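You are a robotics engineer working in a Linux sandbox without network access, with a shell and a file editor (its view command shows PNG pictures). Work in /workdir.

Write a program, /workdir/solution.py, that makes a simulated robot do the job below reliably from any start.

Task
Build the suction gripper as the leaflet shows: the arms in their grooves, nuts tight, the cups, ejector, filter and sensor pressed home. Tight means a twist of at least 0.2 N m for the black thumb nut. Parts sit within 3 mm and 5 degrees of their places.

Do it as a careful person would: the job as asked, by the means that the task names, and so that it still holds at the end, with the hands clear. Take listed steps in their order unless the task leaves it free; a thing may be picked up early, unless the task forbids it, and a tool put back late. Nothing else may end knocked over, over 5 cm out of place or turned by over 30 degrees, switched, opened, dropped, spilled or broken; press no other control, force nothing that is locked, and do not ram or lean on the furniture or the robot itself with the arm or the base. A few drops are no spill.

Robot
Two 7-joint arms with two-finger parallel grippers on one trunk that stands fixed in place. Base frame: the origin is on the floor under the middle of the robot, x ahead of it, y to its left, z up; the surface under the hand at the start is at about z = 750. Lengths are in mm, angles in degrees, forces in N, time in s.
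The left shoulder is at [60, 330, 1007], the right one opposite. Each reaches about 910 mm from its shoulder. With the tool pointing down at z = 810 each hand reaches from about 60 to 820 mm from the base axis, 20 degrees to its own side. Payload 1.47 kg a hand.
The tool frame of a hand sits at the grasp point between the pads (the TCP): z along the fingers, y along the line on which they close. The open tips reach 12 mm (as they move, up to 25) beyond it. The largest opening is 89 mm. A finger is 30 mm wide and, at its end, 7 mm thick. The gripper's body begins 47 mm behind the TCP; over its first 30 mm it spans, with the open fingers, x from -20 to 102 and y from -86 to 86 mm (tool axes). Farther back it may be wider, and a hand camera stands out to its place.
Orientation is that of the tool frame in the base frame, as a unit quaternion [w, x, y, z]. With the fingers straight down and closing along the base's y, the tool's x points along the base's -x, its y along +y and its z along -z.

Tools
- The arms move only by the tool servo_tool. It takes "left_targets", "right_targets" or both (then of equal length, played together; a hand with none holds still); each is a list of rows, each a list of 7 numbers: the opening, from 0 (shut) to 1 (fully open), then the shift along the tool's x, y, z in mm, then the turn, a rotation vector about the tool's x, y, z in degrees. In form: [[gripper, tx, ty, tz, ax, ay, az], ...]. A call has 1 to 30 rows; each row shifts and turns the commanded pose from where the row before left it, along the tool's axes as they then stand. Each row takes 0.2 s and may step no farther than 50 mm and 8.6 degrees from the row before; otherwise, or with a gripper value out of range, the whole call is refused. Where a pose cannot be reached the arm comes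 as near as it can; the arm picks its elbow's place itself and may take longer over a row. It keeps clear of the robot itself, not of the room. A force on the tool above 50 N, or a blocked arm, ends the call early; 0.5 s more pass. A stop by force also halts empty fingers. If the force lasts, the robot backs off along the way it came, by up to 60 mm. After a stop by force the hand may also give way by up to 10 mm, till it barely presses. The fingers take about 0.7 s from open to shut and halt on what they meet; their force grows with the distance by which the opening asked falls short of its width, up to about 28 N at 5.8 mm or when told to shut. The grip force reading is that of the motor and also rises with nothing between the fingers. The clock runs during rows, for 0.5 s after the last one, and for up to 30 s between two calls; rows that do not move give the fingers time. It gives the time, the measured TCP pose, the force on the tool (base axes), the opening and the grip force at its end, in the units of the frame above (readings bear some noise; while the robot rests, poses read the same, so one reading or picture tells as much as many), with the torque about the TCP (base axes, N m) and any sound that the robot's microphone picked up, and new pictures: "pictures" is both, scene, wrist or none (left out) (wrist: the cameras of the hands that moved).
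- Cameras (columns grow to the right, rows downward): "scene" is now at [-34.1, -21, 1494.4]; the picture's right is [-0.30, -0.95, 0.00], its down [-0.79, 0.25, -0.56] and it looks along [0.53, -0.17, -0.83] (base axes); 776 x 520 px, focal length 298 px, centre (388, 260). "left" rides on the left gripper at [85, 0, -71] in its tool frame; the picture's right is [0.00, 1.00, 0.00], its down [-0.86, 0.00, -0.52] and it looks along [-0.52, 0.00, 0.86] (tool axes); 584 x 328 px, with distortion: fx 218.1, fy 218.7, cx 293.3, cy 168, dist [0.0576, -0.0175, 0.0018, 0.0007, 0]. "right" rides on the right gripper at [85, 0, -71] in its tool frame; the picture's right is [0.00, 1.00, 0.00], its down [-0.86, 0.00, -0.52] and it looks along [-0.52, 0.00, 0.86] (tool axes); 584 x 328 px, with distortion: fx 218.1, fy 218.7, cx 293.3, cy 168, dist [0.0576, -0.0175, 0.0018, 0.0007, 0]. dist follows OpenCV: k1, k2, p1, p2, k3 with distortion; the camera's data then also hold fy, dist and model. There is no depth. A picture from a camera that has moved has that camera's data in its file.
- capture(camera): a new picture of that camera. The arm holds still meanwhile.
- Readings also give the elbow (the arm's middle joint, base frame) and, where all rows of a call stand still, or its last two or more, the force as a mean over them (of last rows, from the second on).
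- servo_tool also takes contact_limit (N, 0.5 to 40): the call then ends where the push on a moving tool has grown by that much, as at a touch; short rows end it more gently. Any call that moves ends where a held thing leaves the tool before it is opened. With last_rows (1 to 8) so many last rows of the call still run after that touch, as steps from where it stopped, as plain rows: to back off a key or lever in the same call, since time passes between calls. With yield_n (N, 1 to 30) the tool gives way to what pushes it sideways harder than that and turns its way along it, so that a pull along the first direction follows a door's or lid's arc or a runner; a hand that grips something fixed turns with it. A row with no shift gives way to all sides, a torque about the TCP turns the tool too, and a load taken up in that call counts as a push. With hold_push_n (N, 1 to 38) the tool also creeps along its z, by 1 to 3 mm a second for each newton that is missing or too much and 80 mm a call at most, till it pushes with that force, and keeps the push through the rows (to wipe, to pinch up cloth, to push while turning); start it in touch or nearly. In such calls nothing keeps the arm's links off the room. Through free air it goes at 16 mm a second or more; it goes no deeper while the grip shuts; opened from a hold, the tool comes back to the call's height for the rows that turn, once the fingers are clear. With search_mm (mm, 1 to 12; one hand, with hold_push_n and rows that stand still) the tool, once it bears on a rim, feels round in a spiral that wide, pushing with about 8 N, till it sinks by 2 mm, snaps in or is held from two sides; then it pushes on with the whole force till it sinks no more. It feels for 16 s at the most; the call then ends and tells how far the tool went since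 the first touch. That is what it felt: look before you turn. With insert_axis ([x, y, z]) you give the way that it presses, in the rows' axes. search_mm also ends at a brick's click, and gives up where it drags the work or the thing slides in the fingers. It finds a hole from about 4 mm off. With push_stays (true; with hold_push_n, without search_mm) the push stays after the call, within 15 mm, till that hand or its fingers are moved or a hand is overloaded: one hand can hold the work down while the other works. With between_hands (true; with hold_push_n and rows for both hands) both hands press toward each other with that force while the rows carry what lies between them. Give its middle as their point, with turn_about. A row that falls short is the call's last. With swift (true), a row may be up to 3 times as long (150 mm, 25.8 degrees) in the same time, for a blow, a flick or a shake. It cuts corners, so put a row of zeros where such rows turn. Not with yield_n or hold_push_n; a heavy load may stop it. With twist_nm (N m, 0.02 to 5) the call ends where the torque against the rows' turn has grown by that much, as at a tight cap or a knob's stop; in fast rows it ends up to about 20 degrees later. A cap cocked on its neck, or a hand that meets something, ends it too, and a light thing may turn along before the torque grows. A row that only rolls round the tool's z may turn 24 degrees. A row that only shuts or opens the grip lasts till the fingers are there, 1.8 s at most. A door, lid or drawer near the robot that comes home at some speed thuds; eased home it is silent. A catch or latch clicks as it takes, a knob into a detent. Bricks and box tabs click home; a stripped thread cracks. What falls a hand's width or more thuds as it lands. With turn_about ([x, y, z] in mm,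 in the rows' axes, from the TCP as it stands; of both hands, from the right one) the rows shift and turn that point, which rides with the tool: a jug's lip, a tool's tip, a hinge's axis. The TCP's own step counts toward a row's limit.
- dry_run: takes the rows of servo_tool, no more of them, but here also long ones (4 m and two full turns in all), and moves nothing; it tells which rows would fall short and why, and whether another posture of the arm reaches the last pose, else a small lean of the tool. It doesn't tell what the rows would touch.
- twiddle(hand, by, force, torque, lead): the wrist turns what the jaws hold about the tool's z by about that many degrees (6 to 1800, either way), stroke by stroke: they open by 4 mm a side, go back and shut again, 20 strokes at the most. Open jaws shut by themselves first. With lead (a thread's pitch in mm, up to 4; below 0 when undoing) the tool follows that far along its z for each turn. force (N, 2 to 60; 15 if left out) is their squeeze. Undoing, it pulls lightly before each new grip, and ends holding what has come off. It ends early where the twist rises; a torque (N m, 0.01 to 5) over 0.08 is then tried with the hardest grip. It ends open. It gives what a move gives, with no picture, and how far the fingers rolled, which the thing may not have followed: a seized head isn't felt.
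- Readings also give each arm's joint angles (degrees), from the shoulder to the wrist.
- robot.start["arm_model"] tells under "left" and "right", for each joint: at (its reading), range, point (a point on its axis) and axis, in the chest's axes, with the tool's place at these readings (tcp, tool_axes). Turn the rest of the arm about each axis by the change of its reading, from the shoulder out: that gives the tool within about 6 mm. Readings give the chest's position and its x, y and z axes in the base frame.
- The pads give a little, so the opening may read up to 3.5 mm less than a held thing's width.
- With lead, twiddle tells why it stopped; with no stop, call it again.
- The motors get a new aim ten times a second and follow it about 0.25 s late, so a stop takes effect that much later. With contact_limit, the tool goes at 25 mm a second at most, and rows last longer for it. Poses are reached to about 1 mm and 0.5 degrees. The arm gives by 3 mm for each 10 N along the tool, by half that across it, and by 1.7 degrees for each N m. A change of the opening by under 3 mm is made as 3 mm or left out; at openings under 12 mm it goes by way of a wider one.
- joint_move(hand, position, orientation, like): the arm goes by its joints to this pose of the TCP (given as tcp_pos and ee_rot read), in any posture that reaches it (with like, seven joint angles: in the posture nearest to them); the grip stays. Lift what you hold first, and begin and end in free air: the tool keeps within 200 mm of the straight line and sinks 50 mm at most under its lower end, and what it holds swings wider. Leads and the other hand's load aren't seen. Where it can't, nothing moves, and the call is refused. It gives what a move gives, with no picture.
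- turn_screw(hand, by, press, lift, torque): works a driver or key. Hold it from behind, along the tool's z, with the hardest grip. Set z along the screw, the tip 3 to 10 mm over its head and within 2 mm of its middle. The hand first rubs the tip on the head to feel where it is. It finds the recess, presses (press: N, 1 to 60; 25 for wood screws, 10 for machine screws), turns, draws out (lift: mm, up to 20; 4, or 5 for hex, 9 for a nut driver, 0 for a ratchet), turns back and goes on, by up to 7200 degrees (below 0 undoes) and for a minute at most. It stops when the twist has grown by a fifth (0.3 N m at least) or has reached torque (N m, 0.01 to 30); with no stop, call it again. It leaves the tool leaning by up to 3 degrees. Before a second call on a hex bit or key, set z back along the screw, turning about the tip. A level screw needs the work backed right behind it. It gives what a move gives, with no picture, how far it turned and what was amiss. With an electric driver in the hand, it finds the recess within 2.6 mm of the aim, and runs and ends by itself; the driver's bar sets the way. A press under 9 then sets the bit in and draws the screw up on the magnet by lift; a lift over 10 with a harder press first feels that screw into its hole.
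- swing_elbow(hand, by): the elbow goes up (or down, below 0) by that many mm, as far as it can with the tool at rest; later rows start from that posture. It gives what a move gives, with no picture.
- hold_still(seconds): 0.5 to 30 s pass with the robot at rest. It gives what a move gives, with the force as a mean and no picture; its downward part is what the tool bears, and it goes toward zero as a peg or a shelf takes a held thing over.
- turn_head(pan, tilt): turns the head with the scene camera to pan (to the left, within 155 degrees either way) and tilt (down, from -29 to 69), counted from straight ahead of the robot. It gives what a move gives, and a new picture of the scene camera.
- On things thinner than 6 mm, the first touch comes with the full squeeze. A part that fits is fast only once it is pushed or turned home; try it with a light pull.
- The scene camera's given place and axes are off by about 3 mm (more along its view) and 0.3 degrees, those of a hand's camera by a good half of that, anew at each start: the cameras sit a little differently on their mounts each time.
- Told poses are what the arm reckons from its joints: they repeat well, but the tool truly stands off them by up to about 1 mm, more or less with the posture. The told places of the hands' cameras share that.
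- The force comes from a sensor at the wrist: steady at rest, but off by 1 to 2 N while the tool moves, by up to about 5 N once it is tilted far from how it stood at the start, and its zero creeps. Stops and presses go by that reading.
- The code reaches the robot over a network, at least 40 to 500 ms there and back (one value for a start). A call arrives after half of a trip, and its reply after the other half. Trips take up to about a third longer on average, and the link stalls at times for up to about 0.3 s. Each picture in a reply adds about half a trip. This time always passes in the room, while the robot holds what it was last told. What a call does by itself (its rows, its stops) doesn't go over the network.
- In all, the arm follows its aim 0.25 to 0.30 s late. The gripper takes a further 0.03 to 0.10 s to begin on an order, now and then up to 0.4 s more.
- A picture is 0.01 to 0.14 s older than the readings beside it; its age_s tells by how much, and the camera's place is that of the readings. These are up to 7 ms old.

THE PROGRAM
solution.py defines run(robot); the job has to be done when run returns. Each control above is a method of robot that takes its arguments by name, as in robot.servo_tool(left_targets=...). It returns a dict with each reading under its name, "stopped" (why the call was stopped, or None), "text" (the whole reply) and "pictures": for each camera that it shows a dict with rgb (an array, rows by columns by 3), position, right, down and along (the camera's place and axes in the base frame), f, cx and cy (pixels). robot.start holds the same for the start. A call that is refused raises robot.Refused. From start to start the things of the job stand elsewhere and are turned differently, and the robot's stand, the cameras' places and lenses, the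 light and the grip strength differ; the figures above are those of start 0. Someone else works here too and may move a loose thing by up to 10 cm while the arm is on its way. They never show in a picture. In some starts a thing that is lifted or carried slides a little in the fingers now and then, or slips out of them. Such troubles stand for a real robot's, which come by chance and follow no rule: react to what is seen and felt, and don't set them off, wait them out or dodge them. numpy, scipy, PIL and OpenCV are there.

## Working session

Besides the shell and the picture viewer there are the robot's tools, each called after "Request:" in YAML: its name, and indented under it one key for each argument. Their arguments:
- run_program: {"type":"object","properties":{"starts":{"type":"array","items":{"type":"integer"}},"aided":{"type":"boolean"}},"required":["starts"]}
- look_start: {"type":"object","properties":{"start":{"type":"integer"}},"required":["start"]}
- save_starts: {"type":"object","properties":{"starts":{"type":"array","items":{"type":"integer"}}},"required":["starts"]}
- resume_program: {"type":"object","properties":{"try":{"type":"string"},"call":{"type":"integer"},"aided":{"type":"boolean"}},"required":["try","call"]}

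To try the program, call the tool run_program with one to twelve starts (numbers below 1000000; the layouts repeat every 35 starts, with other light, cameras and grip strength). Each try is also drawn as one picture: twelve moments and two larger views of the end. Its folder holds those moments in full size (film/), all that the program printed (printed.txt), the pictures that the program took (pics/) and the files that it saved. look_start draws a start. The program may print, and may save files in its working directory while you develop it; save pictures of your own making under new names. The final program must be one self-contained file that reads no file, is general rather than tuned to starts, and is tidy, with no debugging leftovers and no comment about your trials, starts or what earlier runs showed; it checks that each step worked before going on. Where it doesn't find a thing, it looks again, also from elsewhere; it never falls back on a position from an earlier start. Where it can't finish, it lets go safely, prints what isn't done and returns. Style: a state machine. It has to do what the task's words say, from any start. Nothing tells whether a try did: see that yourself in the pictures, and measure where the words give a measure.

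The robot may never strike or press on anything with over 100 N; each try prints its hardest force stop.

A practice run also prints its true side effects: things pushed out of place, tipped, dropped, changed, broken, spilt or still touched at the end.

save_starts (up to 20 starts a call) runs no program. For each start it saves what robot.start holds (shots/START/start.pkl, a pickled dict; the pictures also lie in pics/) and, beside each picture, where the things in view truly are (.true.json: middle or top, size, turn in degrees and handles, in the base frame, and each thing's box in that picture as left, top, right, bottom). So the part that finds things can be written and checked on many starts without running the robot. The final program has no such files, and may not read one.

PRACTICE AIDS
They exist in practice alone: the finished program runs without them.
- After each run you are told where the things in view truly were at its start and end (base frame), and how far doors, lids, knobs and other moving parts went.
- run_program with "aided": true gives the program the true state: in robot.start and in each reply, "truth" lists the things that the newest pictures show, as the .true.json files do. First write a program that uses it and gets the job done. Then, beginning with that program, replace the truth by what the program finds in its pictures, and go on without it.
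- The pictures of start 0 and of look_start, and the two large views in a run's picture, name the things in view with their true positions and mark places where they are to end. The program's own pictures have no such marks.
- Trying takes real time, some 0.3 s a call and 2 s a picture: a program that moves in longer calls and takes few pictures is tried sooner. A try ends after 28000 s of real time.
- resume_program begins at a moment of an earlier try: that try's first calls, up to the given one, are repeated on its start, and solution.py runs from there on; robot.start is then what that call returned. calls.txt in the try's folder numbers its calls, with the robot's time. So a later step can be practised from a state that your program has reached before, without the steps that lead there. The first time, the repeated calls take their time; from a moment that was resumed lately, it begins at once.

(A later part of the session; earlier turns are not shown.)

```bash
cd /workdir && ls -la src tmp | head -80 && wc -l src/*
```

```text
src:
total 100
drwxr-xr-x 2 agent agent  4096 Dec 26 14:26 .
drwxr-xr-x 9 agent agent  4096 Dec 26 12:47 ..
-rw-r--r-- 1 agent agent 10748 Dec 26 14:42 a_geom.py
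-rw-r--r-- 1 agent agent  6105 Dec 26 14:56 b_models.py
-rw-r--r-- 1 agent agent  8639 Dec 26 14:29 c_hands.py
-rw-r--r-- 1 agent agent  1633 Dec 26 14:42 colours.txt
-rw-r--r-- 1 agent agent 15555 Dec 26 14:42 d_vision.py
-rw-r--r-- 1 agent agent 22456 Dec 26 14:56 e_world.py
-rw-r--r-- 1 agent agent  5606 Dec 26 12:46 exlib.py
-rw-r--r-- 1 agent agent  2948 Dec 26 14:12 exlib2.py
-rw-r--r-- 1 agent agent  2116 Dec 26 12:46 vis.py

tmp:
total 33868
drwxr-xr-x 2 agent agent     4096 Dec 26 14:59 .
drwxr-xr-x 9 agent agent     4096 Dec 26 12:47 ..
-rw-r--r-- 1 agent agent     8877 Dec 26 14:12 a_geom_old.py
-rw-r--r-- 1 agent agent    65127 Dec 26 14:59 all.py
-rw-r--r-- 1 agent agent     1802 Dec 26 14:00 bodies.pkl
-rw-r--r-- 1 agent agent     1009 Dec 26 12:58 bodyfit.pkl
-rw-r--r-- 1 agent agent      415 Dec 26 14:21 build.py
-rw-r--r-- 1 agent agent      885 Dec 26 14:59 close.py
-rw-r--r-- 1 agent agent 18909818 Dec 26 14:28 colsamples.pkl
-rw-r--r-- 1 agent agent      649 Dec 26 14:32 crop.py
-rw-r--r-- 1 agent agent     5230 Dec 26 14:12 dimfit.py
-rw-r--r-- 1 agent agent      510 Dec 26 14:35 ev.py
-rw-r--r-- 1 agent agent      861 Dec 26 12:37 ex1.py
-rw-r--r-- 1 agent agent     1336 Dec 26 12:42 ex2.py
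-rw-r--r-- 1 agent agent     1417 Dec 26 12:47 ex3.py
-rw-r--r-- 1 agent agent     1789 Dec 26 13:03 ex4.py
-rw-r--r-- 1 agent agent     2993 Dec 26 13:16 ex5.py
-rw-r--r-- 1 agent agent     5097 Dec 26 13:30 ex6.py
-rw-r--r-- 1 agent agent     1928 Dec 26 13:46 ex7.py
-rw-r--r-- 1 agent agent   371632 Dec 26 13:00 f_black_nut.png
-rw-r--r-- 1 agent agent   319947 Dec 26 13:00 f_blue_cup.png
-rw-r--r-- 1 agent agent   286087 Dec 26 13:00 f_green_sensor.png
-rw-r--r-- 1 agent agent   593042 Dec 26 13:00 f_orange_cup.png
-rw-r--r-- 1 agent agent   242090 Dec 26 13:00 f_red_ejector.png
-rw-r--r-- 1 agent agent   382668 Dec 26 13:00 f_white_filter.png
-rw-r--r-- 1 agent agent  1307047 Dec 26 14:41 g.png
-rw-r--r-- 1 agent agent  3855264 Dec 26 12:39 g2.png
-rw-r--r-- 1 agent agent      646 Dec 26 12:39 grid.py
-rw-r--r-- 1 agent agent     1345 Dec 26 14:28 gt.py
-rw-r--r-- 1 agent agent     2884 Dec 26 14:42 learn.py
-rw-r--r-- 1 agent agent  4022188 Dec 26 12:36 m0.png
-rw-r--r-- 1 agent agent  4058876 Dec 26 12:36 m1.png
-rw-r--r-- 1 agent agent      440 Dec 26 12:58 mats.py
-rw-r--r-- 1 agent agent      701 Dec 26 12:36 mont.py
-rw-r--r-- 1 agent agent     2653 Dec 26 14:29 off.py
-rw-r--r-- 1 agent agent     3381 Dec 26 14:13 rec.py
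-rw-r--r-- 1 agent agent      423 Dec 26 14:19 shots.py
-rw-r--r-- 1 agent agent      451 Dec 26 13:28 show.py
-rw-r--r-- 1 agent agent     2129 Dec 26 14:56 surv.py
-rw-r--r-- 1 agent agent      292 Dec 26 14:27 t.py
-rw-r--r-- 1 agent agent     1349 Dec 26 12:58 t2.py
-rw-r--r-- 1 agent agent     1591 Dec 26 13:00 t3.py
-rw-r--r-- 1 agent agent      742 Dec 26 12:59 t4.py
-rw-r--r-- 1 agent agent     2442 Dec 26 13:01 t5.py
-rw-r--r-- 1 agent agent      913 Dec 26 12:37 tab.py
-rw-r--r-- 1 agent agent    94178 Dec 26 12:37 truth0.pkl
  258 src/a_geom.py
  118 src/b_models.py
  182 src/c_hands.py
   20 src/colours.txt
  296 src/d_vision.py
  441 src/e_world.py
  101 src/exlib.py
   42 src/exlib2.py
   36 src/vis.py
 1494 total
```

```bash
cd /workdir && cat src/a_geom.py src/b_models.py
```

```text
"""Builds the suction gripper of the leaflet with two arms, from pictures and touch.

The hand cameras find the kit's board, the gripper body and the loose parts by comparing their pictures
with models of the things. A planner picks grasps, and sets a part down for a new grasp where it lies
badly. A state machine (class Job) takes the leaflet's steps in order and checks each one.
Lengths are in mm, angles in degrees, forces in N.
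"""
import functools
import itertools
from dataclasses import dataclass, field

import cv2
import numpy as np
from scipy.spatial.transform import Rotation

cv2.setNumThreads(1)

# ---------------------------------------------------------------- geometry

X, Y, Z = np.eye(3)


def vec(*values):
    return np.array(values, float)


def dot(a, b):
    return (np.asarray(a) * b).sum(-1)


def norm(v):
    return np.sqrt(dot(v, v))


def unit(v):
    return v / np.maximum(norm(v), 1e-9)[..., None]


def across(v, axis):
    """The part of v that is square to the unit vector axis."""
    return v - dot(v, axis)[..., None] * axis


def angle(a, b):
    return np.degrees(np.arccos(np.clip(dot(unit(a), unit(b)), -1, 1)))


def heading(degrees):
    a = np.radians(degrees)
    return np.stack([np.cos(a), np.sin(a), np.zeros_like(a)], -1)


def bearing(v):
    return np.degrees(np.arctan2(v[..., 1], v[..., 0]))


def transposed(matrix):
    return np.swapaxes(matrix, -1, -2)


def turn(rotvec):
    """Rotation matrices of rotation vectors."""
    flat = Rotation.from_rotvec(np.radians(rotvec).reshape(-1, 3)).as_matrix()
    return flat.reshape(np.shape(rotvec)[:-1] + (3, 3))


def turn_of(matrix):
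    return Rotation.from_matrix(matrix).as_rotvec(degrees=True)


def spin(axis, degrees):
    """Rotation matrices about the axis with this index."""
    c, s = np.cos(np.radians(degrees)), np.sin(np.radians(degrees))
    i, j = (axis + 1) % 3, (axis + 2) % 3
    matrix = np.zeros(np.shape(degrees) + (3, 3))
    matrix[..., axis, axis] = 1
    matrix[..., i, i], matrix[..., j, j], matrix[..., i, j], matrix[..., j, i] = c, c, -s, s
    return matrix


def turn_between(a, b):
    """The smallest rotation that takes direction a to direction b."""
    return turn(unit(np.cross(a, b + vec(1e-7, 2e-7, 0))) * angle(a, b)[..., None])


def grid(*lines):
    """All combinations of values from the lines, one in each row."""
    return np.stack(np.meshgrid(*lines, indexing='ij'), -1).reshape(-1, len(lines)).astype(float)


class Pose:
    """One placement or an array of them; pose @ pose chains, pose(points) carries points."""

    def __init__(self, rot=np.eye(3), pos=(0, 0, 0)):
        rot, pos = np.asarray(rot, float), np.asarray(pos, float)
        shape = np.broadcast_shapes(rot.shape[:-2], pos.shape[:-1])
        self.rot, self.pos = np.broadcast_to(rot, shape + (3, 3)), np.broadcast_to(pos, shape + (3,))

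    @staticmethod
    def stack(poses):
        return Pose(np.concatenate([p.rot.reshape(-1, 3, 3) for p in poses]),
                    np.concatenate([p.pos.reshape(-1, 3) for p in poses]))

    def __len__(self):
        return len(self.pos.reshape(-1, 3))

    def __getitem__(self, index):
        return Pose(self.rot[index], self.pos[index])

    def __matmul__(self, other):
        return Pose(self.rot @ other.rot, (self.rot @ other.pos[..., None])[..., 0] + self.pos)

    def __call__(self, points):
        points = np.asarray(points)
        return points @ transposed(self.rot) + (self.pos if points.ndim == 1 else self.pos[..., None, :])

    def inverse(self):
        back = np.linalg.inv(self.rot)
        return Pose(back, -(back @ self.pos[..., None])[..., 0])

    def shifted(self, by):
        return Pose(self.rot, self.pos + by)

    def turned(self, rot, about):
        return Pose(rot, about) @ self.shifted(-about)

    @property
    def axis(self):
        return self.rot[..., 2]


class Solid:
    """Boxes (x0, x1, y0, y1, z0, z1, material) and upright cones (x, y, z0, z1, r0, r1, material)."""

    def __init__(self, boxes=(), cones=(), spacing=2.0):
        self.boxes = np.array(boxes, float).reshape(-1, 7)
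        self.cones = np.array(cones, float).reshape(-1, 7)
        self.material = np.r_[self.boxes[:, 6], self.cones[:, 6]].astype(np.uint8)
        x, y, z0, z1, r0, r1 = self.cones[:, :6].T
        r = np.maximum(r0, r1)
        self.bounds = np.r_[self.boxes[:, :6], np.c_[x - r, x + r, y - r, y + r, z0, z1]].reshape(-1, 3, 2)
        self.corners = np.stack([self.bounds[:, (0, 1, 2), pick]
                                 for pick in itertools.product((0, 1), repeat=3)], 1)
        self.low, self.high = self.bounds[..., 0].min(0), self.bounds[..., 1].max(0)
        self.middle = (self.low + self.high) / 2
        self.spacing = spacing

    def hull(self, margin=0.0):
        """Corners of the box round the whole solid."""
        return grid(*zip(self.low - margin, self.high + margin))

    def _steps(self, length, spacing=None):
        count = max(1, int(length / (spacing or self.spacing) + 0.37))
        return (np.arange(count) + 0.5) / count

    def _sharp_edges(self):
        points, tangents = [], []
        for bounds in self.bounds[:len(self.boxes)]:
            for a, j, k in itertools.product(range(3), (0, 1), (0, 1)):
                length = bounds[a, 1] - bounds[a, 0]
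                if length >= 1:
                    line = np.tile(np.roll([0, bounds[a - 2, j], bounds[a - 1, k]], a), (len(self._steps(length)), 1))
                    line[:, a] = bounds[a, 0] + length * self._steps(length)
                    points.append(line)
                    tangents.append(np.tile(np.eye(3)[a], (len(line), 1)))
        for x, y, z0, z1, r0, r1, _ in self.cones:
            for z, r in ((z1, r1), (z0, r0))[:1 if z1 - z0 < 0.5 else 2]:
                out = heading(360 * self._steps(max(2 * np.pi * r, 12 * self.spacing)))
                points.append(vec(x, y, z) + r * out)
                tangents.append(np.cross(Z, out))
        flanks = [(*c[:6], s) for c in self.cones if c[3] - c[2] > 1 for s in self._steps(c[3] - c[2])]
        return np.vstack(points), np.vstack(tangents), np.array(flanks).reshape(-1, 7)

    def edges(self, eye):
        """Points and tangents of all edges, and of the cones' outlines as seen from eye."""
        points, tangents, flanks = self._sharp_edges
        x, y, z0, z1, r0, r1, share = flanks.T
        slope = (r1 - r0) / (z1 - z0)
        to_eye = np.c_[eye[0] - x, eye[1] - y]
        cosine = (r0 + slope * (eye[2] - z0)) / np.maximum(norm(to_eye), 1e-6)
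        half = np.degrees(np.arccos(np.clip(cosine, -1, 1)))
        points, tangents = [points], [tangents]
        for side in (-1, 1):
            out = heading(bearing(to_eye) + side * half)
            line = np.c_[x, y, z0 + share * (z1 - z0)] + out * (r0 + share * (r1 - r0))[:, None]
            points.append(line[abs(cosine) < 1])
            tangents.append(unit(Z + out * slope[:, None])[abs(cosine) < 1])
        return np.vstack(points), np.vstack(tangents)

    @functools.lru_cache(maxsize=200)
    def skin(self, spacing):
        """Points spread over all faces."""
        points = []
        for bounds in self.bounds[:len(self.boxes)]:
            lines = [np.linspace(low, high, int(np.ceil((high - low) / spacing)) + 1) for low, high in bounds]
            points += [grid(*[bounds[b] if b == a else lines[b] for b in range(3)]) for a in range(3)]
        for x, y, z0, z1, r0, r1, _ in self.cones:
            count = int(np.ceil(np.hypot(z1 - z0, r1 - r0) / spacing)) + 1
            rings = list(zip(np.linspace(z0, z1, count), np.linspace(r0, r1, count)))
            rings += [(z, r) for z, rim in ((z0, r0), (z1, r1)) for r in np.arange(0, rim, spacing)]
            for z, r in rings:
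                count = 4 * int(np.ceil(np.pi * r / 2 / spacing)) or 1
                points.append(vec(x, y, z) + r * heading(np.arange(count) * 360 / count))
        return np.vstack(points).astype(np.float32)

    def cast(self, pose, eye, rays, pieces=None):
        """How far along each ray from eye the solid at each pose is met (inf if never), and on which face.
        Each piece has three face numbers."""
        back = pose.inverse()
        start = np.moveaxis(back(eye).astype(np.float32)[..., None], -2, 0)
        step = np.moveaxis(back.rot.astype(np.float32) @ rays.T.astype(np.float32), -2, 0) + np.float32(1e-9)
        depth = np.full(step.shape[1:], np.inf, np.float32)
        faces = np.zeros(depth.shape, np.uint8)
        with np.errstate(all='ignore'):
            for i in range(len(self.material)) if pieces is None else pieces:
                if i < len(self.boxes):
                    reach, met, face = self._meet_box(self.bounds[i].tolist(), start, step)
                else:
                    reach, met, face = self._meet_cone(self.cones[i - len(self.boxes)].tolist(), start, step)
                met &= (reach > 0) & (reach < depth)
                np.copyto(depth, reach, where=met)
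                np.copyto(faces, face + np.uint8(3 * i), where=met)
        return depth, faces

    @staticmethod
    def _meet_box(bounds, start, step):
        ends = [((low - s) / d, (high - s) / d) for (low, high), s, d in zip(bounds, start, step)]
        entries = [np.minimum(*pair) for pair in ends]
        near = functools.reduce(np.maximum, entries)
        far = functools.reduce(np.minimum, [np.maximum(*pair) for pair in ends])
        return near, near <= far, (near > entries[0]) * np.uint8(1) + (near == entries[2])

    @staticmethod
    def _meet_cone(cone, start, step):
        x, y, z0, z1, r0, r1, _ = cone
        (ox, oy, oz), (dx, dy, dz) = (start[0] - x, start[1] - y, start[2]), step
        slope = (r1 - r0) / (z1 - z0)
        radius = r0 + slope * (oz - z0)
        flat, toward, off = dx * dx + dy * dy, ox * dx + oy * dy, ox * ox + oy * oy
        a, b = flat - slope * slope * dz * dz, toward - slope * radius * dz
        flank = (-b - np.sqrt(b * b - a * (off - radius * radius))) / a
        on_flank = abs(oz - (z0 + z1) / 2 + flank * dz) <= (z1 - z0) / 2
        above = (oz > (z0 + z1) / 2).astype(np.float32)
        cap = (z0 + above * (z1 - z0) - oz) / dz
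        on_cap = (cap * (cap * flat + 2 * toward) <= (r0 + above * (r1 - r0)) ** 2 - off) & ((oz > z1) | (oz < z0))
        return np.where(on_cap, cap, flank), on_cap | on_flank, on_cap


def lathe(profile, x=0.0, y=0.0):
    """Cones of a turned shape from rows (z0, z1, r0, r1, material)."""
    return [(x, y, *row) for row in profile]


def mirrored(boxes):
    """The boxes together with their mirror images across y = 0."""
    return list(boxes) + [(x0, x1, -y1, -y0, *rest) for x0, x1, y0, y1, *rest in boxes]


# ---------------------------------------------------------------- the things

(OTHER, TABLE, BOARD, SILVER, STEEL, BRASS, BLACK, PLATE, BLOCK, BLUE, ORANGE, RED, GREEN, WHITE, YELLOW,
 FINGER, PAPER, CLOTH, HOLE, GREY) = range(20)

# The board and the body have their origins under the body's middle, on the board's top.
TABLE_TOP, BOARD_THICKNESS = 750.0, 8.0
STUDS = (112.0, -112.0, 0.0)
PORTS = ((26.0, 56.0), (-26.0, 56.0), (0.0, -56.0))
SOCKETS = (-200.0, -262.0, -324.0)
PANEL = (-188.8, 129.0, -370.0, 370.0, -BOARD_THICKNESS, 0.0, BOARD)
RESTS = [(15 + side * half - 4, 15 + side * half + 4, y - 15, y + 15, 0, 8, GREY)
         for y, half in ((196, 54), (258, 35), (320, 54)) for side in (-1, 1)]
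BLOCKS = [(-100, -80, y - 10, y + 10, 0, 12, GREY) for y in SOCKETS]
KIT_BOARD = Solid(
    [PANEL, (-183, -164.7, -75, 75, 0, 0.2, YELLOW), *RESTS, *BLOCKS,
     *[(-94.6, -85.4, y - 4.6, y + 4.6, 12, 12.1, HOLE) for y in SOCKETS]],
    [(x, y, 0, 8, 2.9, 2.9, GREY) for x in (15, 80) for y in SOCKETS], spacing=4)
BODY = Solid(
    [(-65, 65, -90, 90, 0, 12, PLATE), (-60, -52, -40, 40, 12, 12.2, YELLOW),
     (-19.2, 19.2, -135, 135, 41, 67, SILVER),
     (19.2, 41.7, 41.3, 70.6, 43.5, 66.8, BLOCK), (-41.7, -19.2, 41.3, 70.6, 43.5, 66.8, BLOCK),
     *[(-19.2, 19.2, y + side - 2, y + side + 2, 67, 72, SILVER) for y in STUDS for side in (-14, 14)]],
    [(0, 0, 12, 32, 28, 28, SILVER), (0, 0, 32, 41, 38, 38, SILVER),
     *[(0, y, 67, 94, 2.8, 2.8, STEEL) for y in STUDS],
     *[(x, y, 66.8, 77.4, 7.9, 7.9, BRASS) for x, y in PORTS],
     *[(x, y, 77.4, 77.5, 4.2, 4.2, HOLE) for x, y in PORTS]], spacing=3)

# What stands round the board: the leaflet behind it, stacked cloth at its left, a heap of cloth at its right.
LEAFLET = Solid([(0, 6, -210, 210, 0, 308, PAPER)], spacing=6)
LEAFLET_LEAN = Pose(spin(1, 30.8))
SURROUNDINGS = Solid(
    [(-470, 420, -800, 800, -9, -8, TABLE), (-199, 173, 403, 700, -8, 34, CLOTH), (-158, -80, -620, -428, -8, 30, CLOTH)],
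    [cone for x, y, r in ((-58, -474, 77), (-8, -540, 85), (-80, -565, 70))
     for cone in lathe([(-8, 75, r, r, CLOTH), (75, 122, r, r - 30, CLOTH)], x, y)])


@dataclass(eq=False)
class Kind:
    """A kind of part. Its origin is the middle of its lower end, and z points up once it is mounted."""
    name: str
    count: int
    solid: Solid
    colour: int
    rests: tuple            # the tilts at which it can lie on a level surface
    tips: float             # how far above its lower end the fingertips should be to mount it
    lean: float             # a lean of the tool that starts to hinder mounting it
    reach: float = 0.0      # from an arm's middle to its nipples
    squashed: float = 0.0   # a cup's width in the grip

    @property
    def is_arm(self):
        return self.reach > 0

    @property
    def is_cup(self):
        return self.squashed > 0


def arm_kind(name, count, half, reach, colour):
    nipple = [(14, 18, 7.4, 7.4, BRASS), (18, 36, 6.1, 6.1, STEEL), (36, 45, 3.4, 3.4, STEEL)]
    cones = lathe(nipple, reach) + lathe(nipple, -reach) + lathe([(14, 14.1, 3.5, 3.5, HOLE)])
    return Kind(name, count, Solid([(-half, half, -10, 10, 0, 14, colour)], cones), colour, (0, 90), 6.5, 15, reach)


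def turned(*profile):
    return Solid(cones=lathe(profile), spacing=1.5)


STEM = (0, 10, 4, 4, STEEL)
LONG_ARM = arm_kind('long arm', 2, 90, 78, SILVER)
SHORT_ARM = arm_kind('short arm', 1, 62, 50, BLACK)
NUT = Kind('thumb nut', 3, turned((0, 8, 6.5, 6.5, BLACK), (8, 19, 13.3, 13.3, BLACK), (19, 19.1, 3, 3, HOLE)),
           BLACK, (0, 50, 90, 180), 7, 17)
BLUE_CUP = Kind('blue cup', 4, turned((0, 12, 7.6, 7.6, BLUE), (12, 16, 7.6, 13, BLUE), (16, 19.3, 13, 8, BLUE),
                                      (19.3, 23, 8, 13, BLUE), (23, 27, 13, 8, BLUE), (27, 32, 8, 15, BLUE)),
                BLUE, (0, 71, 83, 180), 13, 11, squashed=20)
ORANGE_CUP = Kind('orange cup', 2, turned((0, 12, 8, 8, ORANGE), (12, 18, 8, 9.2, ORANGE), (18, 25, 9.2, 18, ORANGE)),
                  ORANGE, (0, 68, 180), 12, 11, squashed=24)
EJECTOR = Kind('ejector', 1, turned(STEM, (10, 30, 9, 9, RED), (30, 46, 7.5, 7.5, RED)), RED, (0, 90, 180), 14, 17)
FILTER = Kind('filter', 1, turned(STEM, (10, 15, 10.6, 10.6, GREY), (15, 39, 10.2, 10.2, WHITE), (39, 43, 11, 11, WHITE)),
              WHITE, (0, 89, 180), 14, 17)
SENSOR = Kind('sensor', 1, turned(STEM, (10, 15.5, 7, 7, STEEL), (15.5, 34, 12, 12, GREEN)), GREEN, (0, 90, 180), 15, 17)
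FITTINGS = (EJECTOR, FILTER, SENSOR)
KINDS = (BLUE_CUP, ORANGE_CUP, EJECTOR, SENSOR, LONG_ARM, SHORT_ARM, NUT, FILTER)

# The gripper, in the tool's frame.
FULL_OPENING = 88.8
CAMERA_MOUNT = Pose(np.array([Y, (-0.8554, 0, -0.5180), (-0.5180, 0, 0.8554)]).T, (85, 0, -70.8))
PALM = Solid([(-28, 28, -53, 53, -75, -47, FINGER), (-38, 38, -53, 53, -150, -75, FINGER),
              (-60, -33, -16, 16, -121, -82, FINGER), (38, 110, -15, 15, -100, -67, FINGER),
              (-38, 38, -38, 38, -195, -150, FINGER)])


def fingertip(width):
    """How far the fingers reach beyond the TCP at this opening."""
    return np.sqrt(55 ** 2 - (width / 2 - 9) ** 2) - 29.8


def fingers(width):
    """The fingers as the hand's camera sees them."""
    y, tip = width / 2, fingertip(width) - 2.45
    return Solid(mirrored([(-14.4, 13.2, y, y + 1.05, tip - 38, tip + 0.7, FINGER),
                           (-16.7, 15.5, y + 1.05, y + 7.2, tip - 39, tip, FINGER),
                           (-8.9, 7.7, y + 7.2, y + 14, tip - 50, tip - 9.3, FINGER)]), spacing=1.5)


@functools.lru_cache(maxsize=None)
def jaws(width):
    """The room that the fingers and their links take up."""
    y, tip = width / 2, fingertip(width)
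    knuckle = vec(*[np.interp(width, (0, 22, 45, 89), line) for line in ((52, 62.5, 72.5, 87), (-38, -42, -50, -70))])
    corners = np.linspace(vec(y + 19, tip - 38), knuckle, 5)
    links = [(-9, 9, y, out, -75, z, FINGER) for out, z in zip(corners[1:, 0], corners[:-1, 1])]
    return Solid(mirrored([(-16, 16, y, y + 7.2, tip - 39, tip, FINGER),
                           (-9, 9, y + 7.2, y + 14, tip - 50, tip - 11, FINGER), *links]))
```

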